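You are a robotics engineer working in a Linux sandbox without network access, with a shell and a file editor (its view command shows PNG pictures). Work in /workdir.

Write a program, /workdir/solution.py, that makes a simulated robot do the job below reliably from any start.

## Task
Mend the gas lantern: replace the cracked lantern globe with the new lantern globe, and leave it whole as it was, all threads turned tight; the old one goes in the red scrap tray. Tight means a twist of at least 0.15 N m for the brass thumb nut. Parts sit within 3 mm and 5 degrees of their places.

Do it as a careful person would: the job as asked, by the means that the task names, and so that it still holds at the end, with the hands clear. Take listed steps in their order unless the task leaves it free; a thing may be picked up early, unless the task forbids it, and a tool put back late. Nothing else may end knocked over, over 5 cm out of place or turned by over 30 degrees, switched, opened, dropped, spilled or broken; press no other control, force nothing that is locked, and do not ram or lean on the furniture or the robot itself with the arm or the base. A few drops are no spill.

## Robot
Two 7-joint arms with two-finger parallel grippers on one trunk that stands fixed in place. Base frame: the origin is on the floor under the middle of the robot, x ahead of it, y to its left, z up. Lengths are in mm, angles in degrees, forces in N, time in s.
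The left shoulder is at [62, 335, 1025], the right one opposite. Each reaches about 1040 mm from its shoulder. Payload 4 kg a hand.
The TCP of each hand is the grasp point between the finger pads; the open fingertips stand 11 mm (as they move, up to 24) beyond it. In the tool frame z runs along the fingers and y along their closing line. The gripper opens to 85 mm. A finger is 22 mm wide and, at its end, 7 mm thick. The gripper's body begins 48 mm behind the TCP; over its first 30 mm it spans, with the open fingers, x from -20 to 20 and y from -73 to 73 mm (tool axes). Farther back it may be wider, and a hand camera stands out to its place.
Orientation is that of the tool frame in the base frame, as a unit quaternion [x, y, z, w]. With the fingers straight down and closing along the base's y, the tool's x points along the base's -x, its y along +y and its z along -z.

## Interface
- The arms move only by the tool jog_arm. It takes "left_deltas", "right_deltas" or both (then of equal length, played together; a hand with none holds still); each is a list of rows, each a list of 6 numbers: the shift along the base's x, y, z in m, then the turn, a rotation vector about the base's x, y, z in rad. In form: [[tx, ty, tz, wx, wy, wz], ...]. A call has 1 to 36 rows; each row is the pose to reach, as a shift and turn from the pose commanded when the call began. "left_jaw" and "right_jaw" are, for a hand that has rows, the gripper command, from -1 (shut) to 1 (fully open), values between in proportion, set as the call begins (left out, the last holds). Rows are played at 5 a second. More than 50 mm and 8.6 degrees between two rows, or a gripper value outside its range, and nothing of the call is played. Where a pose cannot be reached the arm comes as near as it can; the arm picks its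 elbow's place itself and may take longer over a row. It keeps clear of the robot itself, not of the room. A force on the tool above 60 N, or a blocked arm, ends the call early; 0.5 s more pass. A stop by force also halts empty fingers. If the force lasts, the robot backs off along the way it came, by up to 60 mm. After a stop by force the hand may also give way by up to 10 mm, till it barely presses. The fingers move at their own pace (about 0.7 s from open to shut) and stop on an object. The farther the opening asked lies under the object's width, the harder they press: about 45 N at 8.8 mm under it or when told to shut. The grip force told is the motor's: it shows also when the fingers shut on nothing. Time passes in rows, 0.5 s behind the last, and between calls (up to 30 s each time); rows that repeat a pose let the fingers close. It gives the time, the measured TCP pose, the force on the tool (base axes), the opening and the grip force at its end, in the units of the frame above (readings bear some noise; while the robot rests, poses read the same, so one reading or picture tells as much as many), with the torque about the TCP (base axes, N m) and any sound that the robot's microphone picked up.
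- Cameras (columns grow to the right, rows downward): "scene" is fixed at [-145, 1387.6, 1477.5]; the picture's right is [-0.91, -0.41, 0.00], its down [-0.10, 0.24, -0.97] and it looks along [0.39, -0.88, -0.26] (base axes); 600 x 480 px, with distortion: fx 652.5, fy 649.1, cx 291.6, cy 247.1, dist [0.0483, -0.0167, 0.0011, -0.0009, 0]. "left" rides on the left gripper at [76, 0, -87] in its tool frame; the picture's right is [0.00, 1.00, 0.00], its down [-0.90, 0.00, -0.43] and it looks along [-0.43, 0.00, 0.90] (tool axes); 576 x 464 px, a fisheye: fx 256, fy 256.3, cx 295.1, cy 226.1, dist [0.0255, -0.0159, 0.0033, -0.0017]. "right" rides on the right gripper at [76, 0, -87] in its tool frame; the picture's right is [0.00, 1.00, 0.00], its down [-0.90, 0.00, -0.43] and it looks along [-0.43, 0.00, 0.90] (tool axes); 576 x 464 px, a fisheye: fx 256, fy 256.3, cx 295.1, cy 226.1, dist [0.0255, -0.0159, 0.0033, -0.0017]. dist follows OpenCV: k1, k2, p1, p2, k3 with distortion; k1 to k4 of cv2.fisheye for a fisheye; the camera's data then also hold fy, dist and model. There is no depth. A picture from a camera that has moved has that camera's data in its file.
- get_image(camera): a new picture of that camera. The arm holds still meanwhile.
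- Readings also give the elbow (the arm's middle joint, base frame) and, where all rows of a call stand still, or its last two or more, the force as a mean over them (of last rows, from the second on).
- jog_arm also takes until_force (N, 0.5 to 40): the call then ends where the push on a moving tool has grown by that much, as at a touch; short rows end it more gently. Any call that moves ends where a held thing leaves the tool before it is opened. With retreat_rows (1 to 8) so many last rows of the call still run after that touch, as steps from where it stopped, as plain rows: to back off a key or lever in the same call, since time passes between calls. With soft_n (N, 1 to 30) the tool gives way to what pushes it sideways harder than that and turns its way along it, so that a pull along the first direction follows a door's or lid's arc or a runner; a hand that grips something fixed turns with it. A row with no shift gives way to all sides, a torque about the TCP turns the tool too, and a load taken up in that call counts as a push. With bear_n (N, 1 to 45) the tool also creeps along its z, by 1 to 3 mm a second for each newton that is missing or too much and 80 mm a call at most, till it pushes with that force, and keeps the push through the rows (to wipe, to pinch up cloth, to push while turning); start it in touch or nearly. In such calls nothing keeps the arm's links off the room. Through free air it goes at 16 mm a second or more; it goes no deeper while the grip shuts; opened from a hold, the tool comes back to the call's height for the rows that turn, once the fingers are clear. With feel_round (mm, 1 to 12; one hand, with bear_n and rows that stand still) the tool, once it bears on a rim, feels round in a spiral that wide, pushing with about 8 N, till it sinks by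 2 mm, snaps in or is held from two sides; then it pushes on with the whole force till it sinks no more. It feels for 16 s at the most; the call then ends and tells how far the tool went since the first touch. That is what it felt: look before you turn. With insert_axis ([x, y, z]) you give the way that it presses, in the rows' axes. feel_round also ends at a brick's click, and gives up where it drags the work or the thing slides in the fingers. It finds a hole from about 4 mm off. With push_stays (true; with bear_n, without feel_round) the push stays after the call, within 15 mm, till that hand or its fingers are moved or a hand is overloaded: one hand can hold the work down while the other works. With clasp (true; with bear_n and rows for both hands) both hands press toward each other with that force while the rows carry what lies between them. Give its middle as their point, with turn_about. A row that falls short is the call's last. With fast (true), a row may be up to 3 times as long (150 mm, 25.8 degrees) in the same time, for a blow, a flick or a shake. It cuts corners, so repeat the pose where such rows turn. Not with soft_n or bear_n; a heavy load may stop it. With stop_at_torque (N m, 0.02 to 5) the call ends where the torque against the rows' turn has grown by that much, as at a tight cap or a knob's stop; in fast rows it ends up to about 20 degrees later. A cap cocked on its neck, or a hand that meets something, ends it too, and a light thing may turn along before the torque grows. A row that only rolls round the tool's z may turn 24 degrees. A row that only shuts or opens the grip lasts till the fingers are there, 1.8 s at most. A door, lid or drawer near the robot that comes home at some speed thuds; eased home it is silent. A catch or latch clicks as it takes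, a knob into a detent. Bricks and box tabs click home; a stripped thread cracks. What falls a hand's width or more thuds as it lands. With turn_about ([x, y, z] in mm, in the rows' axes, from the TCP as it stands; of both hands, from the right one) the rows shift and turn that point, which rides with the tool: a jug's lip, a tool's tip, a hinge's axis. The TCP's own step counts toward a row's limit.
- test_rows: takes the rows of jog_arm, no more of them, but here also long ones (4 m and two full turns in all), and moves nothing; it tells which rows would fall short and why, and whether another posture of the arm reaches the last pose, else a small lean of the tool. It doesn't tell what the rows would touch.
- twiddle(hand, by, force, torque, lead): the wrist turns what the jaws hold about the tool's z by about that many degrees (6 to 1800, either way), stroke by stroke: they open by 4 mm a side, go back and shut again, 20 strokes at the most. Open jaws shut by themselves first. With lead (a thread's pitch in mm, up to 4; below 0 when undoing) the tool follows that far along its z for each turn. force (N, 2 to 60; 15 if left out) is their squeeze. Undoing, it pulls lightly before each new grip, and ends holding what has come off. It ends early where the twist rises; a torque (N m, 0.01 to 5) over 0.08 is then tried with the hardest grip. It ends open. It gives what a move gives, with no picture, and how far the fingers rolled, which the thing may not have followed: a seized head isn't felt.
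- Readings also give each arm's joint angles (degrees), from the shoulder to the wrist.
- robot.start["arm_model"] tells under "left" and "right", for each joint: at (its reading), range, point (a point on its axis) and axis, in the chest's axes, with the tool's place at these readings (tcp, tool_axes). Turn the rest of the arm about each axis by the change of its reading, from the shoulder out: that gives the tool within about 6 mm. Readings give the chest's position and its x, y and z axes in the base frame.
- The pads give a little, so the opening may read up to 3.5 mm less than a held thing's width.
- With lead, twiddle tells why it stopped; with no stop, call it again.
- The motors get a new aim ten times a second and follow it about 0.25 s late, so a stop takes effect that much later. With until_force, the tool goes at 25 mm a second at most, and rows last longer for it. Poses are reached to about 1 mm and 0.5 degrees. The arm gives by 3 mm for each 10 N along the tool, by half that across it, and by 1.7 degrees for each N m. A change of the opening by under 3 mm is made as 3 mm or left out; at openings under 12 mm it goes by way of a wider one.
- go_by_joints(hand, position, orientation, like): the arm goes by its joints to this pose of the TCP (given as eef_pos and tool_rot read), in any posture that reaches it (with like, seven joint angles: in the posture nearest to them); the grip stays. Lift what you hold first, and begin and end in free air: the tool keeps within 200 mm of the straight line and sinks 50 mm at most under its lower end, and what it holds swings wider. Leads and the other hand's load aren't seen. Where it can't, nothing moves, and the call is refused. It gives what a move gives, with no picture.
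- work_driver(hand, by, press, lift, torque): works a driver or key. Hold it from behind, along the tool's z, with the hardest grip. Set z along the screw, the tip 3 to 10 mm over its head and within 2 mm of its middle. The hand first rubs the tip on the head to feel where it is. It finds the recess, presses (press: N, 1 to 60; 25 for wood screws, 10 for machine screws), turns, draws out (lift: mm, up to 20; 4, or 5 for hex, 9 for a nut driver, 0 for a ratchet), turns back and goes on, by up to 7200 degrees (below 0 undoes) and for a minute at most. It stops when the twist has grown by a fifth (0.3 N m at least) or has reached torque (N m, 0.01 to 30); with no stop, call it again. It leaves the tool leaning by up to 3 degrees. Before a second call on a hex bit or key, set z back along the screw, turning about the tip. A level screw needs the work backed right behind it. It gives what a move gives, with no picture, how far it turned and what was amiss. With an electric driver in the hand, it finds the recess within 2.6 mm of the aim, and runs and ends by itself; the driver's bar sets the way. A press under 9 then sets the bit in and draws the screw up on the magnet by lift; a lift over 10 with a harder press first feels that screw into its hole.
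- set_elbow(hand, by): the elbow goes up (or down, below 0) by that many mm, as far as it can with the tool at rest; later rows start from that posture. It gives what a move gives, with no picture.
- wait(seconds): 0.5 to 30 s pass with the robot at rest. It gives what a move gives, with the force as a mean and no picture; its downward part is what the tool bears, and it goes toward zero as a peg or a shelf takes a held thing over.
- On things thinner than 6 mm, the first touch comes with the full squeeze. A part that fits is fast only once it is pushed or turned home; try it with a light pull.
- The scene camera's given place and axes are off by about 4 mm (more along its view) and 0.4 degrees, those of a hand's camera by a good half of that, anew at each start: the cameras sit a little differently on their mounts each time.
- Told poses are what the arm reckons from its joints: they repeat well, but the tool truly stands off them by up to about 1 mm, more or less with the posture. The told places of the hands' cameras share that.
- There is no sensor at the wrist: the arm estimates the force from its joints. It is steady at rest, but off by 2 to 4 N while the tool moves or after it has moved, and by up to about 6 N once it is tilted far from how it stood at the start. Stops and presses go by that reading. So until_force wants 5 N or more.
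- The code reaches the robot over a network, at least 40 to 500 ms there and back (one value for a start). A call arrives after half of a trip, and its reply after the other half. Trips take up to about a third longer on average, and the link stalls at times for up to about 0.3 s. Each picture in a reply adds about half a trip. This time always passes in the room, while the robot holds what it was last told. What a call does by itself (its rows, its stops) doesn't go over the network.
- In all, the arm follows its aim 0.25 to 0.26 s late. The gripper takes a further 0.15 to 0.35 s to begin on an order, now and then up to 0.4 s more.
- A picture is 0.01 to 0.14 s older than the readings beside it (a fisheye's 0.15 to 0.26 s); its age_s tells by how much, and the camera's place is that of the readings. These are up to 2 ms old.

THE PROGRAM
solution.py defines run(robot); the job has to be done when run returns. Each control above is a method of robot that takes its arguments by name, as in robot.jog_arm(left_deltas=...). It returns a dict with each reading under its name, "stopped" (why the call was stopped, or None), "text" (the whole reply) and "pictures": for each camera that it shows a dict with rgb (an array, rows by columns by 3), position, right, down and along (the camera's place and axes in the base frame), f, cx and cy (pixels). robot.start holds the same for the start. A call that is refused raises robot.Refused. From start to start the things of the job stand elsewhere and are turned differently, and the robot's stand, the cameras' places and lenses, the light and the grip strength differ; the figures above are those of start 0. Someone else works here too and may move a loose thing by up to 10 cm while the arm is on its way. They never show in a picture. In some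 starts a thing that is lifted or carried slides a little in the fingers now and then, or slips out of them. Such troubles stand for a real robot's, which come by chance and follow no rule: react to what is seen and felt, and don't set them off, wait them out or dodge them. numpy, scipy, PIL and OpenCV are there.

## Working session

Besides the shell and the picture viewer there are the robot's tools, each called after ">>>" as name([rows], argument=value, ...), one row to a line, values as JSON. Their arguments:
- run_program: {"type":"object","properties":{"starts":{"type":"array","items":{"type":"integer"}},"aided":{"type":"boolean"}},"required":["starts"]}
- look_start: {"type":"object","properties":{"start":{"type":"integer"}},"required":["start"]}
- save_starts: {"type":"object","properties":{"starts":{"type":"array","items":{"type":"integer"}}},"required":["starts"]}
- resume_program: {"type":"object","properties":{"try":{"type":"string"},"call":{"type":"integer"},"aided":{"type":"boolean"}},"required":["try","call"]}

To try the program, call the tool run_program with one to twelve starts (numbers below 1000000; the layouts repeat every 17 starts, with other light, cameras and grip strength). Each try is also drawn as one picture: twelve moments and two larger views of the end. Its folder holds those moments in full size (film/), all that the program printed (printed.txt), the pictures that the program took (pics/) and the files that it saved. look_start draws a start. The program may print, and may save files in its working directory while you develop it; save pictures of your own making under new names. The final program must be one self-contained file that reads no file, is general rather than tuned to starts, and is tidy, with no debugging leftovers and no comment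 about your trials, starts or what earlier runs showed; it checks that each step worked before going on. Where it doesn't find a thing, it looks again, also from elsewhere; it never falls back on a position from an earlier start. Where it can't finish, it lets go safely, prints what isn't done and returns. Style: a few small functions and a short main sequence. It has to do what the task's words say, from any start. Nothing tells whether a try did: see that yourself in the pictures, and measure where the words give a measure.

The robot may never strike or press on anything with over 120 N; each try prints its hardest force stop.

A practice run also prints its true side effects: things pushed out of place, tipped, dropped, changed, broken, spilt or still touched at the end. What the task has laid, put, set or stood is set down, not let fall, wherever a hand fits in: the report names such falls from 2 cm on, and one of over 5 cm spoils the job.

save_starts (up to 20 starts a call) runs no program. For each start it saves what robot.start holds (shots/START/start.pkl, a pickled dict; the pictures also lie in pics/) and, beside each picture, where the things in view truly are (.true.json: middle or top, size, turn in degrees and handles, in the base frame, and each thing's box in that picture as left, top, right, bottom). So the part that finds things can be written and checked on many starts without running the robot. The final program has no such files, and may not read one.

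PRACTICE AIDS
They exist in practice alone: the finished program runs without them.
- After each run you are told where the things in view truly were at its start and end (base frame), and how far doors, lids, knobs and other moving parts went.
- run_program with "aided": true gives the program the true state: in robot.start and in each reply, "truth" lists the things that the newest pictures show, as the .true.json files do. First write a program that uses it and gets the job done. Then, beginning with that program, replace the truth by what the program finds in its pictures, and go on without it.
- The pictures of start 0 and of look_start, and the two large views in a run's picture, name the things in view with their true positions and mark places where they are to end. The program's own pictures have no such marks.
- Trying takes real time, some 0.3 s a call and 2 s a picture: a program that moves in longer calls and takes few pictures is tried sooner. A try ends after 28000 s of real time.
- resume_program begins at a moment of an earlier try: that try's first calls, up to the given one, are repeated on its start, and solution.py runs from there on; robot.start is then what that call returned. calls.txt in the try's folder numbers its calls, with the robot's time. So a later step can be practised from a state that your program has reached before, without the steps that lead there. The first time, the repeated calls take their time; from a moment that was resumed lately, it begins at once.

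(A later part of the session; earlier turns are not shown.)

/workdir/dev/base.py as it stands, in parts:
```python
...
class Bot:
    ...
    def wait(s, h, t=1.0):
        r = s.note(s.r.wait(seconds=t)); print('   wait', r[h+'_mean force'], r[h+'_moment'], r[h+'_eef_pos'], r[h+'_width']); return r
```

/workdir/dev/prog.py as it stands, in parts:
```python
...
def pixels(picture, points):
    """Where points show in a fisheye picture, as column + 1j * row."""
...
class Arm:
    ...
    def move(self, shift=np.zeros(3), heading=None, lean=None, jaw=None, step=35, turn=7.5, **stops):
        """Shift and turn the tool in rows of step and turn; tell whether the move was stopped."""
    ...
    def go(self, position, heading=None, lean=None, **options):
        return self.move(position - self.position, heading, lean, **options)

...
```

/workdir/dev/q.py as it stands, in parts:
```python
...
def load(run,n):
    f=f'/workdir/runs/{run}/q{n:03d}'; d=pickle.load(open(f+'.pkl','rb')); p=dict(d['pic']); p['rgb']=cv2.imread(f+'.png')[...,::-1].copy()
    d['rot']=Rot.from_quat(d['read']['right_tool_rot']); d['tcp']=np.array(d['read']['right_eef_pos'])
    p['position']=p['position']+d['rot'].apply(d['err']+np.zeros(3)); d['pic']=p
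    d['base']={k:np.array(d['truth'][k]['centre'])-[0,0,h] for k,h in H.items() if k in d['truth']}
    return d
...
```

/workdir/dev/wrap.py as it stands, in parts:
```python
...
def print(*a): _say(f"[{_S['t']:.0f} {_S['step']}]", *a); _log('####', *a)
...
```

View /workdir/runs/016_start27/film.png

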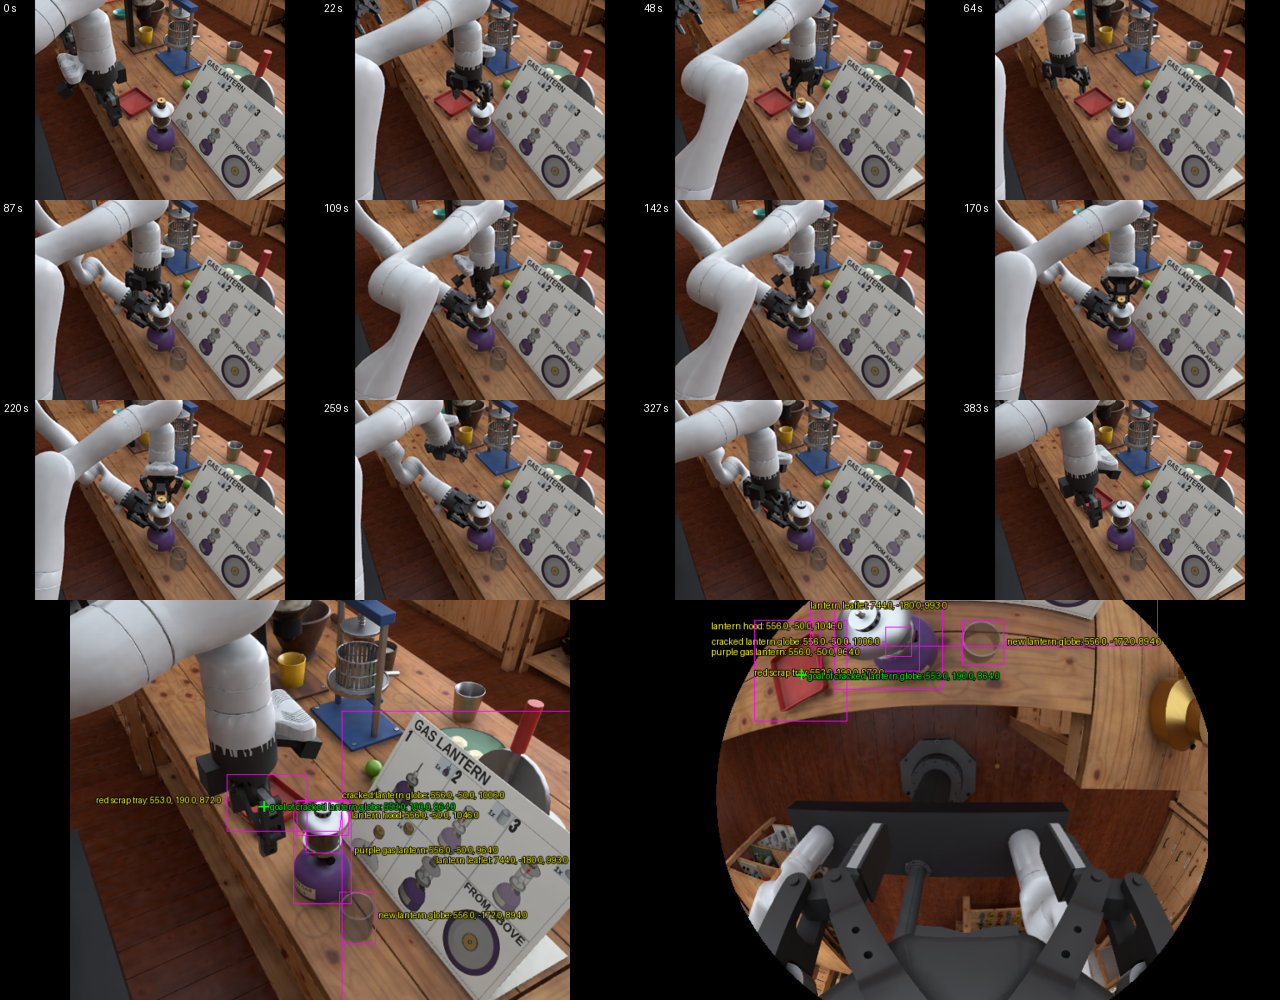

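```bash
cd /workdir; cat dev/q.py; cat dev/ed.py; cat dev/st.py; python - <<'E'
import pickle
for r,n in (('016_start27',20),('016_start27',21),('016_start27',30),('016_start21',55),('016_start21',60)):
    d=pickle.load(open(f'runs/{r}/q{n:03d}.pkl','rb'))
    print(r,n)
    for k,v in d['truth'].items(): print('  ',k,v['centre'],v.get('size'),v.get('tilt'),v['at'])
E
```

```text
import pickle, cv2, numpy as np, glob, prog as P
from scipy.spatial.transform import Rotation as Rot
from data import grid
np.set_printoptions(suppress=True, precision=2, linewidth=200)
H={'brass thumb nut':8,'lantern hood':12,'new lantern globe':34,'cracked lantern globe':34,'purple gas lantern':104.5}
def load(run,n):
    f=f'/workdir/runs/{run}/q{n:03d}'; d=pickle.load(open(f+'.pkl','rb')); p=dict(d['pic']); p['rgb']=cv2.imread(f+'.png')[...,::-1].copy()
    d['rot']=Rot.from_quat(d['read']['right_tool_rot']); d['tcp']=np.array(d['read']['right_eef_pos'])
    p['position']=p['position']+d['rot'].apply(d['err']+np.zeros(3)); d['pic']=p
    d['base']={k:np.array(d['truth'][k]['centre'])-[0,0,h] for k,h in H.items() if k in d['truth']}
    return d
def crop(pic,outline,p,z=4,size=340):
    im=cv2.resize(pic['rgb'],None,fx=z,fy=z,interpolation=cv2.INTER_CUBIC)
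    for r in outline:
        for q in P.pixels(pic,p+P.circle(*r,12)): cv2.circle(im,(int(q.real*z+z/2),int(q.imag*z+z/2)),1,(0,255,0),-1)
    c=P.pixels(pic,p+P.up(outline[0][0]))*z; return cv2.getRectSubPix(im,(size,size),(c.real,c.imag))
def rims(pic,o,p): f=P.edges(pic); return np.array([P.rim_scores(pic,f,r,p[None])[0] for r in o])
class Ed:
    def __init__(s, f='prog.py'): s.f=f; s.t=open(f).read()
    def rep(s,a,b):
        assert s.t.count(a)==1,(s.t.count(a),a)
        s.t=s.t.replace(a,b)
    def cut(s,a,b,new):
        i=s.t.index(a); j=s.t.index(b,i); s.t=s.t[:i]+new+s.t[j:]
    def save(s): open(s.f,'w').write(s.t); compile(s.t,s.f,'exec')
import re,glob,sys,collections,numpy as np
np.set_printoptions(suppress=True, precision=1, linewidth=200)
S=collections.defaultdict(list); Lw=collections.defaultdict(list)
for f in sorted(sum((glob.glob(f'/workdir/runs/{p}*/log.txt') for p in sys.argv[1:]),[])):
    for l in open(f):
        m=re.match(r'    sight (.*?) (\(.*?\)) \[(.*?)\] ([\d.]+)(?: err \[(.*?)\] tilt \d+ age 0)?',l)
        if m and m[2]!='(10, 10, 0)':
            z=float(m[3].split()[2]); S[m[1],m[2],'hi' if z>900 else 'lo'].append([*(map(float,m[5].split()) if m[5] else [np.nan]*3),float(m[4])])
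        m=re.match(r'    lower (.*?) \[(.*?)\] (\S+) signed (\S+)',l)
        if m: Lw[m[1],float(m[2].split()[2])>50].append(float(m[4]))
for k in sorted(S):
    v=np.array(S[k]); print(f'{k[0]:14s}{k[1]:14s}{k[2]} n={len(v):2d} score min {v[:,3].min():.2f} med {np.median(v[:,3]):.2f}', *(() if np.isnan(v[:,0]).all() else ('err mean',np.nanmean(v[:,:3],0),'sd',np.nanstd(v[:,:3],0))))
for k in sorted(Lw): print(k,np.array(Lw[k]))
016_start27 20
   new lantern globe [556.0, -172.0, 894.0] [58.0, 58.0, 68.0] 0 96.5
   lantern hood [555.0, -50.0, 1046.0] [86.0, 86.0, 24.0] 0 96.5
   brass thumb nut [555.0, -50.0, 1066.0] [28.0, 28.0, 16.0] 0 96.5
   cracked lantern globe [555.0, -50.0, 1006.0] [58.0, 58.0, 68.0] 0 96.5
   purple gas lantern [555.0, -50.0, 965.0] [108.0, 108.0, 209.0] 0 96.5
   red scrap tray [553.0, 190.0, 872.0] [130.0, 130.0, 25.0] 0 96.5
   lantern leaflet [744.0, -180.0, 993.0] [420.0, 193.0, 265.0] 0 96.5
   roti press handle [890.0, -140.0, 1017.0] None None 96.5
   green lime [819.0, 171.0, 880.0] [46.0, 44.0, 42.0] 61 96.5
   pressure lamp [517.0, -651.0, 1051.0] [203.0, 182.0, 383.0] 0 83.9
   pressure lamp air pump [605.0, -645.0, 1024.0] None None 83.9
   pressure lamp spark button [436.0, -666.0, 944.0] None None 83.9
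016_start27 21
   new lantern globe [556.0, -172.0, 894.0] [58.0, 58.0, 68.0] 0 238.1
   lantern hood [556.0, -50.0, 1046.0] [86.0, 86.0, 24.0] 0 238.1
   brass thumb nut [61.0, -354.0, 8.0] [28.0, 28.0, 16.0] 0 238.1
   cracked lantern globe [556.0, -50.0, 1006.0] [58.0, 58.0, 68.0] 0 238.1
   purple gas lantern [556.0, -50.0, 965.0] [108.0, 108.0, 209.0] 0 238.1
   red scrap tray [553.0, 190.0, 872.0] [130.0, 130.0, 25.0] 0 238.1
   lantern leaflet [744.0, -180.0, 993.0] [420.0, 193.0, 265.0] 0 238.1
   roti press handle [890.0, -140.0, 1017.0] None None 238.1
   green lime [819.0, 171.0, 880.0] [46.0, 44.0, 42.0] 61 238.1
   pressure lamp [517.0, -651.0, 1051.0] [203.0, 182.0, 383.0] 0 238.1
   pressure lamp air pump [605.0, -645.0, 1024.0] None None 238.1
   pressure lamp spark button [436.0, -666.0, 944.0] None None 238.1
016_start27 30
   new lantern globe [556.0, -172.0, 894.0] [58.0, 58.0, 68.0] 0 264.8
   lantern hood [556.0, -50.0, 1046.0] [86.0, 86.0, 24.0] 0 264.8
   brass thumb nut [61.0, -354.0, 8.0] [28.0, 28.0, 16.0] 0 264.8
   cracked lantern globe [556.0, -50.0, 1006.0] [58.0, 58.0, 68.0] 0 264.8
   purple gas lantern [556.0, -50.0, 965.0] [108.0, 108.0, 209.0] 0 264.8
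   red scrap tray [553.0, 190.0, 872.0] [130.0, 130.0, 25.0] 0 264.8
   lantern leaflet [744.0, -180.0, 993.0] [420.0, 193.0, 265.0] 0 264.8
   roti press handle [890.0, -140.0, 1017.0] None None 264.8
   green lime [819.0, 171.0, 880.0] [46.0, 44.0, 42.0] 61 264.8
   pressure lamp [517.0, -651.0, 1051.0] [203.0, 182.0, 383.0] 0 264.8
   pressure lamp air pump [605.0, -645.0, 1024.0] None None 264.8
   pressure lamp spark button [436.0, -666.0, 944.0] None None 264.8
   coconut press plate [900.0, 380.0, 1160.0] None None 258.6
   pressure lamp fuel valve [500.0, -706.0, 970.0] None None 262.9
016_start21 55
   new lantern globe [504.0, -51.0, 1006.0] [58.0, 58.0, 68.0] 0 485.5
   lantern hood [504.0, -50.0, 1046.0] [86.0, 86.0, 24.0] 0 485.5
   brass thumb nut [434.0, -248.0, 868.0] [28.0, 28.0, 16.0] 0 485.5
   cracked lantern globe [596.0, 110.0, 898.0] [58.0, 58.0, 68.0] 0 485.5
   purple gas lantern [504.0, -50.0, 965.0] [108.0, 108.0, 209.0] 0 485.5
   lantern leaflet [694.0, -180.0, 993.0] [420.0, 193.0, 265.0] 0 485.5
   red scrap tray [604.0, 115.0, 872.0] [130.0, 130.0, 25.0] 0 485.5
   roti press handle [840.0, -140.0, 1017.0] None None 485.5
   green lime [769.0, 171.0, 880.0] [46.0, 44.0, 42.0] 61 485.5
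   pressure lamp [467.0, -651.0, 1051.0] [203.0, 182.0, 383.0] 0 485.5
   pressure lamp air pump [555.0, -645.0, 1024.0] None None 485.5
   pressure lamp spark button [386.0, -666.0, 944.0] None None 485.5
   coconut press plate [850.0, 380.0, 1160.0] None None 363.9
   dough ball [1002.0, 153.0, 881.0] [50.0, 50.0, 31.0] 0 360.1
   enamel plate [1000.0, 120.0, 871.0] [210.0, 210.0, 23.0] 0 360.1
   pressure lamp fuel valve [450.0, -706.0, 970.0] None None 421.1
016_start21 60
   new lantern globe [504.0, -50.0, 1006.0] [58.0, 58.0, 68.0] 0 508.6
   lantern hood [504.0, -50.0, 1046.0] [86.0, 86.0, 24.0] 0 508.6
   brass thumb nut [223.0, -39.0, 8.0] [28.0, 28.0, 16.0] 0 508.6
   cracked lantern globe [596.0, 110.0, 898.0] [58.0, 58.0, 68.0] 0 508.6
   purple gas lantern [504.0, -49.0, 965.0] [108.0, 108.0, 209.0] 0 508.6
   lantern leaflet [694.0, -180.0, 993.0] [420.0, 193.0, 265.0] 0 508.6
   red scrap tray [604.0, 115.0, 872.0] [130.0, 130.0, 25.0] 0 508.6
   roti press handle [840.0, -140.0, 1017.0] None None 508.6
   green lime [769.0, 171.0, 880.0] [46.0, 44.0, 42.0] 61 508.6
   pressure lamp [467.0, -651.0, 1051.0] [203.0, 182.0, 383.0] 0 508.6
   pressure lamp air pump [555.0, -645.0, 1024.0] None None 508.6
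   pressure lamp spark button [386.0, -666.0, 944.0] None None 508.6
   coconut press plate [850.0, 380.0, 1160.0] None None 363.9
   dough ball [1002.0, 153.0, 881.0] [50.0, 50.0, 31.0] 0 360.1
   enamel plate [1000.0, 120.0, 871.0] [210.0, 210.0, 23.0] 0 360.1
   pressure lamp fuel valve [450.0, -706.0, 970.0] None None 508.6
```

```bash
cd /workdir; for r in 014_start13 015_start19 015_start21 016_start21 016_start29; do echo "=== $r"; grep -n "slipped" -B4 -A14 runs/$r/log.txt | grep -v "top [012]\|  pic" | sed 's/  */ /g; s/ j \[[^]]*\]//' | cut -c1-170 | grep -v "w 8[45]" | head -40; done
```

```text
=== 014_start13
142-c100 206.5 r [ 504.1 -49.7 1091.9] h-117 l-0 w 27.5 F [-1.9 3.4 1.2] 
143-c101 212.3 r [ 504.8 -50.1 1091.9] h-177 l0 w 27.5 F [-2.2 3. 0.8] 
144-c102 213.7 r [ 504.6 -50.1 1096.4] h-177 l-0 w 27.5 F [ 0.3 1. -0.1] 
145-c103 216.1 r [ 504.3 -50.4 1124.1] h-177 l-0 w 0.0 F [0.9 1.8 0.5] {'until_force': 6} STOP stopped in row 11 (right hand): the held thing left the tool; the commanded
146:#### Mishap: the nut slipped out.
147-c104 216.9 r [ 504.5 -50.6 1127.5] h-177 l-0 w 0.0 F [0.1 2.1 0.7] 
148-c105 221.7 r [ 440.8 -90.8 1127.5] h33 l0 w 0.0 F [1.2 1.9 0.4] 
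153- top tip [504.3 -49.3 859.6] 1.14 ('err', array([-0.7, 0.7]), 0)
154- sight nut (6, 6, 7) [ 504.2 -49.5 1064. ] 1.43 err [-0.8 0.5 0. ] tilt 0 age 0
155-c107 223.4 r [ 504.1 -49.1 1126.8] h33 l-0 w 46.8 F [0.4 1.3 0.1] 
156-c108 224.2 r [ 504.3 -49.5 1131.9] h33 l-0 w 46.8 F [ 1.3 2.1 -0.5] 
158- sight nut (12, 12, 0) [ 505. -49. 1064.] 1.34 err [0. 1. 0.] tilt 0 age 0
159-c110 225.3 r [ 504.6 -49.3 1130.6] h33 l0 w 46.8 F [ 1.1 2.4 -0.1] 
160-c111 228.7 r [ 503.4 -50.1 1091.5] h33 l0 w 46.8 F [ 0.6 1.8 -0.3] {'until_force': 6} 
--
295-c204 400.4 r [ 470.9 -372.3 897.1] h-20 l0 w 29.6 F [1. 2.3 1.1] 
297- sight hood (6, 6, 0) [ 471.4 -372.4 859.6] 1.06 err [ 0.4 0.6 -0.4] tilt 0 age 0
298-c206 402.9 r [ 471.2 -372.5 922.3] h-20 l0 w 0.0 F [1.5 1.2 0.5] {'until_force': 6} STOP stopped in row 10 (right hand): the held thing left the tool; the commanded p
299:#### Mishap: the hood slipped out.
300-c207 405.5 r [ 471.9 -373.1 1126.7] h-20 l0 w 0.0 F [ 2.9 1.4 -0.1] 
301-c208 406.7 r [ 395.1 -364.7 1128. ] h-5 l0 w 0.0 F [2.9 1.6 1. ] 
303- sight hood (130, 150, 0) [ 471.2 -370.7 859.6] 1.07 err [-0.8 1.3 -0.4] tilt 0 age 0
304-c210 409.3 r [ 470.2 -370.1 1128.3] h-5 l-0 w 49.1 F [2.3 2.1 0.5] 
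305-c211 411.1 r [ 471.5 -370.8 936. ] h-5 l-0 w 49.1 F [2.4 2.2 1. ] 
307- sight hood (12, 12, 0) [ 471.9 -371.2 859.6] 1.28 err [-0.1 0.8 -0.4] tilt 0 age 0
308-c213 412.2 r [ 472.1 -371.3 936.7] h-5 l-0 w 49.1 F [2. 2. 0.5] 
309-c214 415.6 r [ 472. -371.5 896.8] h-5 l-0 w 49.1 F [2.9 2.1 0.4] {'until_force': 6} 
310-c215 417.6 r [ 471.9 -371.4 897. ] h-5 l-0 w 27.5 F [2.9 2.1 0.6] 
312- sight hood (6, 6, 0) [ 472.2 -371.4 859.6] 1.03 err [ 0.2 0.6 -0.4] tilt 0 age 0
313-c217 420.6 r [ 471.4 -371.3 926.8] h-5 l-0 w 27.5 F [ 0.2 1.8 -1.4] {'until_force': 6} 
=== 015_start19
275- sight hood (6, 6, 0) [ 524.4 -248.9 860.1] 1.12 err [ 0.4 -0.9 0.1] tilt 0 age 0
276-c191 433.8 r [ 524.9 -249.2 927.6] h11 l0 w 29.2 F [0.8 1.5 0. ] {'until_force': 6} 
277-c192 435.6 r [ 524.5 -249.1 970.8] h11 l0 w 0.0 F [0.1 1.3 1.4] STOP stopped in row 5 (right hand): the held thing left the tool; the commanded pose is now the measur
278:#### Mishap: the hood slipped out.
279-c193 437.6 r [ 524.1 -249.6 1128.6] h11 l0 w 0.0 F [ 0.4 1.6 -0.1] 
280-c194 439.1 r [ 450.5 -260.8 1127.7] h11 l0 w 0.0 F [1.4 1.5 0. ] 
282- sight hood (130, 150, 0) [ 524.3 -252. 860.1] 1.13 err [1.3 0. 0.1] tilt 0 age 0
283-c196 441.7 r [ 524.7 -252.6 1128.3] h-5 l-0 w 48.8 F [-0.4 1.6 0.6] 
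284-c197 444.6 r [ 525.1 -252.5 938. ] h-5 l-0 w 48.8 F [-0.3 2.2 1. ] 
286- sight hood (12, 12, 0) [ 524. -252.6 860.1] 1.26 err [ 1. -0.6 0.1] tilt 0 age 0
287-c199 446.4 r [ 523.6 -252.5 936.7] h-5 l-0 w 48.8 F [0.1 1.1 1.4] 
288-c200 450.2 r [ 524.3 -252.1 896.9] h-5 l-0 w 48.8 F [-1.3 0.9 0.2] {'until_force': 6} 
289-c201 452.4 r [ 524.4 -252.1 897. ] h-5 l-0 w 29.2 F [-1.1 1.1 0.4] 
291- sight hood (6, 6, 0) [ 523.5 -252.5 860.1] 1.10 err [ 0.5 -0.5 0.1] tilt 0 age 0
292-c203 457.0 r [ 524.3 -252.2 926.6] h-5 l-0 w 28.0 F [ 0.9 0.9 -0.4] {'until_force': 6} 
=== 015_start21
288-c197 399.5 r [ 506.2 -328.9 896.3] h46 l0 w 29.6 F [ 0.5 -1.2 1.3] 
290- sight hood (6, 6, 0) [ 506.7 -329.1 859.2] 1.10 err [ 0.7 -0.1 -0.8] tilt 0 age 0
291-c199 402.7 r [ 506.4 -329.3 926.4] h46 l0 w 0.0 F [-0.1 -0.3 -1.8] {'until_force': 6} STOP stopped in row 11 (right hand): the held thing left the tool; the commanded
292:#### Mishap: the hood slipped out.
293-c200 405.4 r [ 507.3 -328.7 1126.3] h46 l0 w 0.0 F [-0.4 0.8 0.3] 
294-c201 407.3 r [ 430.9 -329.9 1127.7] h1 l0 w 0.0 F [ 0.4 -1.2 -0.8] 
296- sight hood (130, 150, 0) [ 507.4 -327.6 859.2] 0.98 err [ 0.4 0.4 -0.8] tilt 0 age 0
297-c203 410.8 r [ 507.9 -327.6 1127.1] h46 l-0 w 49.1 F [-0.8 -0.7 -1.1] 
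298-c204 412.7 r [ 506.6 -328.7 936.6] h46 l-0 w 49.1 F [-0.3 0.5 0.7] 
300- sight hood (12, 12, 0) [ 506.7 -327.4 859.2] 1.15 err [-0.3 0.6 -0.8] tilt 0 age 0
301-c206 414.0 r [ 506.6 -327.1 936.5] h46 l-0 w 49.1 F [-0.6 -0.1 0.3] 
302-c207 417.5 r [ 506.7 -326.8 896.2] h46 l-0 w 49.1 F [-0.6 -0.1 0.7] {'until_force': 6} 
303-c208 419.5 r [ 506.6 -326.8 896.2] h46 l-0 w 27.6 F [-0.5 -0.3 1.1] 
305- sight hood (6, 6, 0) [ 506.5 -327.7 859.2] 1.07 err [ 0.5 0.3 -0.8] tilt 0 age 0
306-c210 422.8 r [ 506.6 -327. 926.3] h46 l-0 w 27.6 F [ 0.4 -0.6 -1.4] {'until_force': 6} 
307-c211 427.7 r [ 506.1 -326.7 1127.6] h46 l-0 w 27.6 F [ 0.3 0. -0.6] 
308-c212 429.9 r [ 441. -91.2 1127.1] h33 l-0 w 0.0 F [-0.6 -0.8 -0.3] STOP stopped in row 7 (right hand): the held thing left the tool; the commanded pose is now the mea
309:#### Mishap: the hood slipped out.
310-c213 432.7 r [ 431.7 -327.5 1127.4] h1 l0 w 0.0 F [ 0.6 -0.4 -0.3] heard: thud
312- sight hood (130, 150, 0) None 0.38 true [268. 124. 0.] tilt 0 age 0
313-c215 434.6 r [ 429. -365.1 1127.2] h-5 l-0 w 0.0 F [ 1.2 0.9 -0.2] 
315- sight hood (130, 150, 0) None 0.34 true [268. 124. 0.] tilt 0 age 0
316-c217 436.6 r [ 409.7 -281.2 1127.5] h9 l0 w 0.0 F [-0.7 -1.2 0.2] 
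318- sight hood (130, 150, 0) None 0.39 true [268. 124. 0.] tilt 0 age 0
319-c219 439.4 r [ 433.3 -189.9 1126.4] h21 l-0 w 0.0 F [-0.1 1.1 -0.9] 
321- sight hood (130, 150, 0) None 0.38 true [268. 124. 0.] tilt 0 age 0
322-c221 441.8 r [ 374.3 -96.3 1127.2] h37 l-0 w 0.0 F [-0.4 -1.8 -0.8] 
=== 016_start21
147-c103 225.2 r [ 505. -50.2 1090.8] h-177 l-0 w 27.6 F [-2.2 0.6 0. ] 
148-c104 226.6 r [ 505.8 -50.6 1095. ] h-177 l-0 w 27.6 F [-0.1 0.2 -0.7] 
149-c105 229.1 r [ 505.1 -50.6 1121.1] h-177 l-0 w 0.0 F [ 0.1 -0.3 -0.8] {'until_force': 6} STOP stopped in row 10 (right hand): the held thing left the tool; the comman
150-#### TCP [ -0.2 -0.2 261.6]
151:#### Mishap: the nut slipped out.
152-c106 230.0 r [ 505.1 -50.8 1127.6] h-177 l-0 w 0.0 F [ 0. -0.4 0.1] 
155- sight new globe (130, 150, 0) [ 500.9 -187.9 859.5] 1.00 err [-0.1 -0.9 -0.5] tilt 0 age 0
161- top tip [505. -50.5 859.5] 1.17 ('err', array([-0. , -0.5]), 0)
162- sight nut (5, 5, 6) [ 504.9 -50.4 1062.4] 1.43 err [-0.1 -0.4 -1.6] tilt 0 age 0
163-c111 241.0 r [ 504.6 -50.6 1126.4] h33 l-0 w 47.3 F [-0.4 -0.8 0.4] 
164-c112 242.7 r [ 504.6 -49.6 1130. ] h33 l0 w 47.3 F [-0.3 -1. -0.6] 
--
386-c246 489.0 r [ 434.3 -248.6 917.4] h13 l0 w 27.6 F [ 0.2 -1.3 -1.8] {'until_force': 6} 
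387-c247 494.9 r [ 435.6 -247.9 1126.2] h13 l-0 w 27.6 F [-0.3 -0.9 -1.5] 
388-c248 497.0 r [ 466.6 -157.3 1126.4] h22 l0 w 0.0 F [ 0.5 -1.8 -0.4] STOP heard: thud, thud | stopped in row 6 (right hand): the held thing left the tool; the commande
389-#### TCP [ -37.7 -106.8 266.9]
390:#### Mishap: the nut slipped out.
391-c249 498.3 r [ 440.2 -91.4 1127.9] h33 l-0 w 80.1 F [-0.1 -1.6 -0.2] 
396- top tip [504.3 -49.8 859.5] 1.12 ('err', array([0.3, 0.2]), 0)
399- sight nut (130, 150, 0) None 0.61 true [223. -39. 0.] tilt 0 age 0
402- sight nut (130, 150, 0) None 0.69 true [223. -39. 0.] tilt 0 age 0
=== 016_start29
283- gauge hood [0.3 0.1 0. ] True
284-c189 363.6 r [ 528.6 -248.2 926.5] h56 l-0 w 29.2 F [ 3.1 0.1 -2.4] {'until_force': 6} 
285-c190 364.7 r [ 528.7 -248.8 960.7] h56 l-0 w 0.0 F [ 1.3 -1.5 -1. ] STOP stopped in row 4 (right hand): the held thing left the tool; the commanded pose is now the me
286-#### TCP [ 24.2 -199.9 101.1]
287:#### Mishap: the hood slipped out.
288-c191 366.5 r [ 528.1 -249. 1127.7] h56 l-0 w 0.0 F [ 1.5 -1.5 -0.3] 
294- top tip [504.9 -49.4 859.6] 1.05 ('err', array([-0.1, 0.6]), 0)
297- sight hood (130, 150, 0) [ 530.7 -248. 859.6] 1.02 err [-0.3 -0. -0.4] tilt 0 age 0
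298-c196 372.9 r [ 531.1 -247.2 1126.7] h70 l0 w 49.1 F [ 0. -0.3 -1. ] 
299-c197 374.7 r [ 530.2 -248.3 937.1] h70 l0 w 49.1 F [ 1.7 -0.2 -0.5] 
301- sight hood (12, 12, 0) [ 530.4 -247.7 859.6] 1.22 err [-0.6 0.3 -0.4] tilt 0 age 0
```

```bash
cd /workdir; cat > dev/exp1.py <<'E'

np.set_printoptions(suppress=True, precision=1)
def nut(rep):
    return [(t['centre'], t['tilt']) for t in rep.get('truth') or [] if 'nut' in t['name']]
def run(robot):
    arm = Arm(robot, 'right'); arm.load = None
    print('start', arm.position, arm.heading, arm.width)
    if GRIP:
        arm.move(jaw=GRIP); print('width', arm.width)
    try:
        arm.go(np.array([500., -180, 1127.5]), 35, 0, step=20)
    except Mishap as m: print(m)
    print(arm.position, arm.width)
    r = robot.wait(seconds=2); print([l for l in r['text'].split('\n') if 'heard' in l], r['right_finger_force'])
    print(nut(robot.get_image(camera='right')))
E
(cat dev/prog.py; echo 'GRIP=24.5'; cat dev/exp1.py) > solution.py; sed -n 100,112p runs/016_start27/calls.txt | cut -c1-200
```

```text
100 213.8 s jog_arm
101 219.5 s jog_arm
102 221.0 s jog_arm
103 226.9 s jog_arm
104 228.2 s jog_arm
105 231.1 s jog_arm
106 232.0 s jog_arm
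107 236.2 s jog_arm
108 238.1 s jog_arm
109 238.3 s get_image
110 241.8 s jog_arm
111 242.0 s get_image
112 243.9 s jog_arm
```

>>> resume_program(try="runs/016_start27", call=106, aided=true)

```text
start 27: the program ran to its end; ended at 241 s after 4 calls; force stops 0; side effects: gl base is still touched; picture: runs/017_start27/film.png
truly, at the start (base frame, mm): new lantern globe middle [556.0, -172.0, 894.0], turned 67.0 degrees; lantern hood middle [555.0, -50.0, 1046.0], turned -90.0 degrees; brass thumb nut middle [555.0, -50.0, 1066.0], turned -90.0 degrees; cracked lantern globe middle [555.0, -50.0, 1006.0], turned -90.0 degrees; red scrap tray top [553.0, 190.0, 864.0], turned -78.0 degrees; purple gas lantern middle [555.0, -50.0, 964.0], turned -90.0 degrees; red scrap tray middle [553.0, 190.0, 872.0], turned -78.0 degrees
truly, at the end (base frame, mm): new lantern globe middle [556.0, -172.0, 894.0], turned 67.0 degrees; lantern hood middle [556.0, -50.0, 1046.0], turned -90.0 degrees; brass thumb nut middle [494.0, -205.0, 868.0], turned -57.0 degrees; cracked lantern globe middle [556.0, -50.0, 1006.0], turned -90.0 degrees; red scrap tray top [553.0, 190.0, 864.0], turned -78.0 degrees; purple gas lantern middle [556.0, -50.0, 965.0], turned -90.0 degrees; lantern leaflet middle [744.0, -180.0, 993.0], turned -90.0 degrees; red scrap tray middle [553.0, 190.0, 872.0], turned -78.0 degrees; green lime middle [819.0, 61.0, 880.0], turned 108.0 degrees; green lime middle [799.0, 116.0, 880.0], turned 108.0 degrees; roti press handle middle [890.0, -140.0, 1017.0], turned to -0.0 degrees (shut 0.0, open 80.0); green lime middle [819.0, 171.0, 880.0], turned 108.0 degrees
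truly, parts that move: roti press handle turns from 0 (shut) to 80 (open) degrees: -0 at the start, -0 to -0 on the way, -0 at the end; pressure lamp air pump slides from 0 (shut) to 35 (open) mm: -0 at the start, -0 to -0 on the way, -0 at the end; pressure lamp spark button slides from 0 (shut) to 4 (open) mm: -0 at the start, -0 to -0 on the way, -0 at the end
start [ 554.4  -50.7 1127.3] 179.7705886953895 27.6
width 27.6
the right arm was stopped
[ 506.6 -163.9 1127.9] 24.0
[] 0.0
[([494.0, -205.0, 868.0], 180)]
```

```bash
cd /workdir; ls runs/017_start27 runs/017_start27/pics; cat runs/017_start27/calls.txt | tail -6; cat > dev/exp2.py <<'E'

np.set_printoptions(suppress=True, precision=1)
def run(robot):
    arm = Arm(robot, 'right')
    nut = np.array([494., -205, 860])
    arm.move(jaw=85)
    arm.go(nut + [0, -10, 200], -90, 0)
    for n, (off, lean) in enumerate((([0, 40, 75], 0), ([0, -10, 60], 0))):
        arm.go(nut + [0, -10, 100], -90, 0)
        p = robot.get_image(camera='right')['pictures']['right']
        if n == 0:
            cv2.imwrite('n0.png', p['rgb'][..., ::-1]); print(pixels(p, nut))
    arm.go(nut + [0, 0, 32], -90, 0)
    p = robot.get_image(camera='right')['pictures']['right']
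    cv2.imwrite('n1.png', p['rgb'][..., ::-1]); print(pixels(p, nut))
E
cat dev/prog.py dev/exp2.py > solution.py
```

```text
runs/017_start27:
calls.txt
film
film.png
pics
printed.txt
solution.py

runs/017_start27/pics:
140_right.json
140_right.png
105 231.1 s jog_arm
106 232.0 s jog_arm
107 233.4 s jog_arm
108 237.5 s jog_arm
109 240.2 s wait
110 240.4 s get_image
```

>>> resume_program(try="runs/017_start27", call=110, aided=true)

```text
start 27: the program ran to its end; ended at 251 s after 8 calls; force stops 0; side effects: gl base is still touched; gl globe is still touched; picture: runs/018_start27/film.png
truly, at the start (base frame, mm): new lantern globe middle [556.0, -172.0, 894.0], turned 67.0 degrees; lantern hood middle [555.0, -50.0, 1046.0], turned -90.0 degrees; brass thumb nut middle [555.0, -50.0, 1066.0], turned -90.0 degrees; cracked lantern globe middle [555.0, -50.0, 1006.0], turned -90.0 degrees; red scrap tray top [553.0, 190.0, 864.0], turned -78.0 degrees; purple gas lantern middle [555.0, -50.0, 964.0], turned -90.0 degrees; red scrap tray middle [553.0, 190.0, 872.0], turned -78.0 degrees
truly, at the end (base frame, mm): new lantern globe middle [557.0, -169.0, 894.0], turned 64.0 degrees; lantern hood middle [556.0, -50.0, 1046.0], turned -90.0 degrees; brass thumb nut middle [494.0, -205.0, 868.0], turned -57.0 degrees; cracked lantern globe middle [556.0, -50.0, 1006.0], turned -90.0 degrees; purple gas lantern middle [556.0, -50.0, 965.0], turned -90.0 degrees; lantern leaflet middle [744.0, -180.0, 993.0], turned -90.0 degrees; red scrap tray middle [553.0, 190.0, 872.0], turned -78.0 degrees; green lime middle [819.0, 61.0, 880.0], turned 108.0 degrees; green lime middle [799.0, 116.0, 880.0], turned 108.0 degrees;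 roti press handle middle [890.0, -140.0, 1017.0], turned to -0.0 degrees (shut 0.0, open 80.0); green lime middle [819.0, 171.0, 880.0], turned 108.0 degrees; pressure lamp middle [517.0, -651.0, 1051.0], turned 0.0 degrees
truly, parts that move: roti press handle turns from 0 (shut) to 80 (open) degrees: -0 at the start, -0 to -0 on the way, -0 at the end; pressure lamp air pump slides from 0 (shut) to 35 (open) mm: -0 at the start, -0 to -0 on the way, -0 at the end
(294.22963225264874+221.4706907212626j)
(298.59940181636296+251.0384254242072j)
```

```bash
cd /workdir; python - <<'E'
import cv2,numpy as np
a=cv2.imread('runs/018_start27/n0.png'); b=cv2.imread('runs/018_start27/n1.png'); c=cv2.imread('runs/016_start21/q055.png'); d=cv2.imread('runs/016_start21/q054.png')
f=lambda im,x,y: cv2.resize(im[y-45:y+45,x-45:x+45],None,fx=4,fy=4,interpolation=cv2.INTER_CUBIC)
cv2.imwrite('tmp/a.png',np.hstack([f(a,294,215),f(b,298,245),f(c,295,255)]))
E
```

```text
(no output)
```

View /workdir/tmp/a.png

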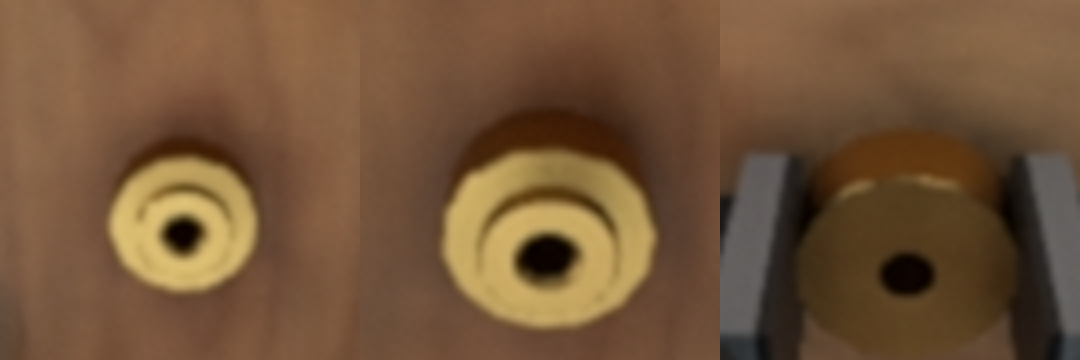

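```bash
cd /workdir; ls shots | tr '\n' ' '; python - <<'E'
import json,glob,numpy as np
seen={}
for s in sorted(int(p.split('/')[-1]) for p in glob.glob('shots/*')):
    T={}
    for f in glob.glob(f'shots/{s}/pics/*.true.json'):
        d=json.load(open(f)); d=d if isinstance(d,list) else d.get('things') or d
        for t in d:
            if 'centre' in t: T.setdefault(t['name'],t)
    if s%17 in seen: continue
    seen[s%17]=1
    L=np.array(T['purple gas lantern']['centre'])
    rel=lambda n:(np.array(T[n]['centre'])-L)[:2].astype(int).tolist() if n in T else None
    print(s,L[:2].astype(int),'new',rel('new lantern globe'),'tray',rel('red scrap tray'),T['red scrap tray'].get('turn'),'leaf',rel('lantern leaflet'),[ (n,rel(n)) for n in T if 'lantern' not in n and 'tray' not in n and 'nut' != n[-3:] and abs(rel(n)[0])<260 and abs(rel(n)[1])<480])
E
```

```text
0 1 10 11 12 13 14 15 16 2 3 4 5 6 7 8 9 0 [505   0] new [-28, -134] tray [91, 181] None leaf [189, -130] []
1 [505  50] new [27, -136] tray [27, 216] None leaf [189, -130] []
2 [555   0] new [2, -166] tray [2, 232] None leaf None []
3 [505   0] new [-31, -146] tray [61, 223] None leaf [189, -130] []Traceback (most recent call last):
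  File "<stdin>", line 13, in <module>
KeyError: 'red scrap tray'
```

```bash
cd /workdir; python - <<'E'
import json,glob,numpy as np,pickle
out={}
for r in sorted(glob.glob('runs/01[2-6]*')+glob.glob('runs/0[01]*')):
    s=int(r.split('start')[1])%17
    fs=sorted(glob.glob(r+'/q0*.pkl'))
    if s in out or len(fs)<12: continue
    T=pickle.load(open(fs[10],'rb'))['truth']
    if 'red scrap tray' not in T: continue
    out[s]=T
for s in range(17):
    if s in out: T=out[s]
    else:
        T={}
        for f in glob.glob(f'shots/{s}/pics/*.true.json'):
            d=json.load(open(f)); d=d if isinstance(d,list) else d.get('things') or d
            for t in d:
                if 'centre' in t: T.setdefault(t['name'],t)
    L=np.array(T['purple gas lantern']['centre'])
    rel=lambda n:(np.array(T[n]['centre'])-L)[:2].astype(int).tolist() if n in T else None
    print(s,L[:2].astype(int),'new',rel('new lantern globe'),'tray',rel('red scrap tray'),{k:v for k,v in T.get('red scrap tray',{}).items() if 'turn' in k or 'yaw' in k},'leaf',rel('lantern leaflet'),[ (n,rel(n)) for n in T if 'lantern' not in n and 'tray' not in n and 'nut' != n[-3:] and abs(rel(n)[0])<260 and abs(rel(n)[1])<480])
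E
```

```text
0 [505   0] new [-28, -134] tray [91, 181] {'yaw': -101.0} leaf [189, -130] []
1 [505  50] new [27, -136] tray [27, 216] {'yaw': -55.0} leaf [189, -130] []
2 [555   0] new [2, -166] tray [2, 232] {'yaw': -77.0} leaf [178, -137] []
3 [505   0] new [-31, -146] tray [61, 223] {'yaw': -107.0} leaf [189, -130] []
4 [505 -50] new [-4, -137] tray [99, 165] {'yaw': -93.0} leaf [189, -130] []
5 [555 -50] new [-1, -187] tray [85, 234] {'yaw': -84.0} leaf [189, -130] []
6 [ 555 -100] new [5, -148] tray [62, 220] {'yaw': -127.0} leaf [178, -134] []
7 [ 605 -100] new [-26, -135] tray [46, 192] {'yaw': -89.0} leaf [189, -130] []
8 [ 605 -100] new [13, -154] tray [50, 198] {'yaw': -61.0} leaf [178, -134] []
9 [ 555 -100] new [-10, -142] tray [-1, 228] {'yaw': -109.0} leaf [189, -130] []
10 [555 -50] new [1, -122] tray [-2, 240] {'yaw': -78.0} leaf [189, -130] []
11 [505 -50] new [22, -212] tray [95, 229] {'yaw': -99.0} leaf [185, -137] []
12 [505 -50] new [3, -110] tray [88, 171] {'yaw': -85.0} leaf [189, -130] []
13 [505 -50] new [-8, -157] tray [95, 175] {'yaw': -91.0} leaf [189, -130] []
14 [505   0] new [21, -131] tray [98, 183] {'yaw': -82.0} leaf [187, -134] []
15 [555   0] new [-12, -119] tray [-21, 160] {'yaw': -93.0} leaf None []
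16 [505 -50] new [-29, -131] tray [53, 209] {'yaw': -112.0} leaf [189, -130] []
```

```bash
cd /workdir; cat > dev/exp3.py <<'E'

np.set_printoptions(suppress=True, precision=1)
def run(robot):
    arm = Arm(robot, 'right'); p0 = arm.position
    if GRIP: arm.move(jaw=GRIP)
    try:
        arm.go(np.array([*p0[:2], 860 + 27 + H]), step=35)
        arm.go(np.array([530., -380, 860 + 27 + H]), step=35)
    except Mishap as m: pass
    print(H, GRIP, p0, arm.position, arm.width)
    robot.wait(seconds=2)
    print([(t['centre'], t['tilt']) for t in robot.get_image(camera='right')['truth'] if 'nut' in t['name']])
E
(cat dev/prog.py; echo 'GRIP, H = 0, 75'; cat dev/exp3.py) > solution.py
```

```text
(no output)
```

>>> resume_program(try="runs/016_start21", call=246, aided=true)

```text
start 21: the program ran to its end; ended at 496 s after 4 calls; force stops 0; side effects: gl base is still touched; gl nut is still touched; picture: runs/019_start21/film.png
truly, at the start (base frame, mm): new lantern globe middle [501.0, -187.0, 894.0], turned -16.0 degrees; lantern hood middle [505.0, -50.0, 1046.0], turned -90.0 degrees; brass thumb nut middle [505.0, -50.0, 1066.0], turned -90.0 degrees; cracked lantern globe middle [505.0, -50.0, 1006.0], turned -90.0 degrees; red scrap tray top [604.0, 115.0, 864.0], turned -93.0 degrees; purple gas lantern middle [505.0, -50.0, 964.0], turned -90.0 degrees; lantern leaflet middle [694.0, -180.0, 993.0], turned -90.0 degrees; red scrap tray middle [604.0, 115.0, 872.0], turned -93.0 degrees
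truly, at the end (base frame, mm): new lantern globe middle [504.0, -51.0, 1006.0], turned 15.0 degrees; lantern hood middle [504.0, -50.0, 1046.0], turned 131.0 degrees; brass thumb nut middle [529.0, -381.0, 943.0], turned 156.0 degrees; cracked lantern globe middle [596.0, 110.0, 898.0], turned -120.0 degrees; red scrap tray top [604.0, 115.0, 864.0], turned -93.0 degrees; purple gas lantern middle [504.0, -50.0, 965.0], turned -91.0 degrees; red scrap tray middle [604.0, 115.0, 872.0], turned -93.0 degrees; lantern leaflet middle [694.0, -180.0, 993.0], turned -90.0 degrees; pressure lamp air pump middle [555.0, -645.0, 1024.0], slid to -0.0 (shut 0.0, open 35.0); pressure lamp middle [467.0, -651.0, 1051.0], turned 0.0 degrees; green lime middle [769.0, 61.0, 880.0], turned 108.0 degrees; green lime middle [749.0, 116.0, 880.0], turned 108.0 degrees; pressure lamp spark button middle [386.0, -666.0, 944.0], slid to -0.0 (shut 0.0, open 4.0); roti press handle middle [840.0, -140.0, 1017.0], turned to -0.0 degrees (shut 0.0, open 80.0); green lime middle [769.0, 171.0, 880.0], turned 108.0 degrees; citronella candle middle [870.0, -655.0, 883.0], turned 0.0 degrees
truly, parts that move: roti press handle turns from 0 (shut) to 80 (open) degrees: -0 at the start, -0 to -0 on the way, -0 at the end; pressure lamp air pump slides from 0 (shut) to 35 (open) mm: -0 at the start, -0 to -0 on the way, -0 at the end; pressure lamp spark button slides from 0 (shut) to 4 (open) mm: -0 at the start, -0 to -0 on the way, -0 at the end; pressure lamp fuel valve turns from 0 (shut) to 120 (open) degrees: 0 at the start, 0 to 0 on the way, 0 at the end; coconut press plate slides from 0 (shut) to 122 (open) mm: 0 at the start, 0 to 0 on the way, 0 at the end
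75 0 [ 434.3 -248.5  917.1] [ 529.3 -380.8  962.5] 27.6
[([529.0, -381.0, 943.0], 0)]
```

```bash
cd /workdir; cat > dev/exp3.py <<'E'

np.set_printoptions(suppress=True, precision=1)
def run(robot):
    arm = Arm(robot, 'right'); p0 = arm.position
    if GRIP: arm.move(jaw=GRIP)
    try:
        for goal in GOALS: arm.go(np.array([*goal, p0[2]]), step=20)
    except Mishap as m: pass
    print(GRIP, p0, arm.position, arm.width)
    robot.wait(seconds=2)
    print([(t['centre'], t['tilt']) for t in robot.get_image(camera='right')['truth'] if 'nut' in t['name']])
E
(cat dev/prog.py; echo 'GRIP, GOALS = 0, [(530, -310), (510, -200)]'; cat dev/exp3.py) > solution.py
```

```text
(no output)
```

>>> resume_program(try="runs/016_start21", call=247, aided=true)

```text
start 21: the program ran to its end; ended at 501 s after 4 calls; force stops 0; side effects: gl base is still touched; gl nut is still touched; picture: runs/020_start21/film.png
truly, at the start (base frame, mm): new lantern globe middle [501.0, -187.0, 894.0], turned -16.0 degrees; lantern hood middle [505.0, -50.0, 1046.0], turned -90.0 degrees; brass thumb nut middle [505.0, -50.0, 1066.0], turned -90.0 degrees; cracked lantern globe middle [505.0, -50.0, 1006.0], turned -90.0 degrees; red scrap tray top [604.0, 115.0, 864.0], turned -93.0 degrees; purple gas lantern middle [505.0, -50.0, 964.0], turned -90.0 degrees; lantern leaflet middle [694.0, -180.0, 993.0], turned -90.0 degrees; red scrap tray middle [604.0, 115.0, 872.0], turned -93.0 degrees
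truly, at the end (base frame, mm): new lantern globe middle [504.0, -51.0, 1006.0], turned 15.0 degrees; lantern hood middle [504.0, -50.0, 1046.0], turned 131.0 degrees; brass thumb nut middle [510.0, -200.0, 1108.0], turned 171.0 degrees; cracked lantern globe middle [596.0, 110.0, 898.0], turned -120.0 degrees; red scrap tray top [604.0, 115.0, 864.0], turned -93.0 degrees; purple gas lantern middle [504.0, -50.0, 965.0], turned -91.0 degrees; red scrap tray middle [604.0, 115.0, 872.0], turned -93.0 degrees; lantern leaflet middle [694.0, -180.0, 993.0], turned -90.0 degrees; green lime middle [769.0, 61.0, 880.0], turned 108.0 degrees; roti press handle middle [840.0, -140.0, 1017.0], turned to -0.0 degrees (shut 0.0, open 80.0); green lime middle [769.0, 171.0, 880.0], turned 108.0 degrees
truly, parts that move: roti press handle turns from 0 (shut) to 80 (open) degrees: -0 at the start, -0 to -0 on the way, -0 at the end; pressure lamp air pump slides from 0 (shut) to 35 (open) mm: -0 at the start, -0 to -0 on the way, -0 at the end
0 [ 434.6 -248.5 1127.2] [ 509.9 -199.  1127.2] 25.5
[([510.0, -200.0, 1108.0], 0)]
```

```bash
cd /workdir; (cat dev/prog.py; echo 'GRIP, GOALS = 24.5, [(530, -310), (510, -200)]'; cat dev/exp3.py) > solution.py
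```

```text
(no output)
```

>>> resume_program(try="runs/016_start21", call=247, aided=true)

```text
start 21: the program ran to its end; ended at 503 s after 5 calls; force stops 0; side effects: gl base is still touched; gl nut is still touched; picture: runs/021_start21/film.png
truly, at the start (base frame, mm): new lantern globe middle [501.0, -187.0, 894.0], turned -16.0 degrees; lantern hood middle [505.0, -50.0, 1046.0], turned -90.0 degrees; brass thumb nut middle [505.0, -50.0, 1066.0], turned -90.0 degrees; cracked lantern globe middle [505.0, -50.0, 1006.0], turned -90.0 degrees; red scrap tray top [604.0, 115.0, 864.0], turned -93.0 degrees; purple gas lantern middle [505.0, -50.0, 964.0], turned -90.0 degrees; lantern leaflet middle [694.0, -180.0, 993.0], turned -90.0 degrees; red scrap tray middle [604.0, 115.0, 872.0], turned -93.0 degrees
truly, at the end (base frame, mm): new lantern globe middle [504.0, -50.0, 1006.0], turned 15.0 degrees; lantern hood middle [504.0, -50.0, 1046.0], turned 131.0 degrees; brass thumb nut middle [509.0, -200.0, 1107.0], turned 156.0 degrees; cracked lantern globe middle [596.0, 110.0, 898.0], turned -120.0 degrees; red scrap tray top [604.0, 115.0, 864.0], turned -93.0 degrees; purple gas lantern middle [504.0, -50.0, 965.0], turned -91.0 degrees; red scrap tray middle [604.0, 115.0, 872.0], turned -93.0 degrees; lantern leaflet middle [694.0, -180.0, 993.0], turned -90.0 degrees; green lime middle [769.0, 61.0, 880.0], turned 108.0 degrees; roti press handle middle [840.0, -140.0, 1017.0], turned to -0.0 degrees (shut 0.0, open 80.0); green lime middle [769.0, 171.0, 880.0], turned 108.0 degrees
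truly, parts that move: roti press handle turns from 0 (shut) to 80 (open) degrees: -0 at the start, -0 to -0 on the way, -0 at the end; pressure lamp air pump slides from 0 (shut) to 35 (open) mm: -0 at the start, -0 to -0 on the way, -0 at the end
24.5 [ 435.5 -247.8 1125.9] [ 509.5 -199.5 1125.9] 27.6
[([509.0, -200.0, 1107.0], 0)]
```

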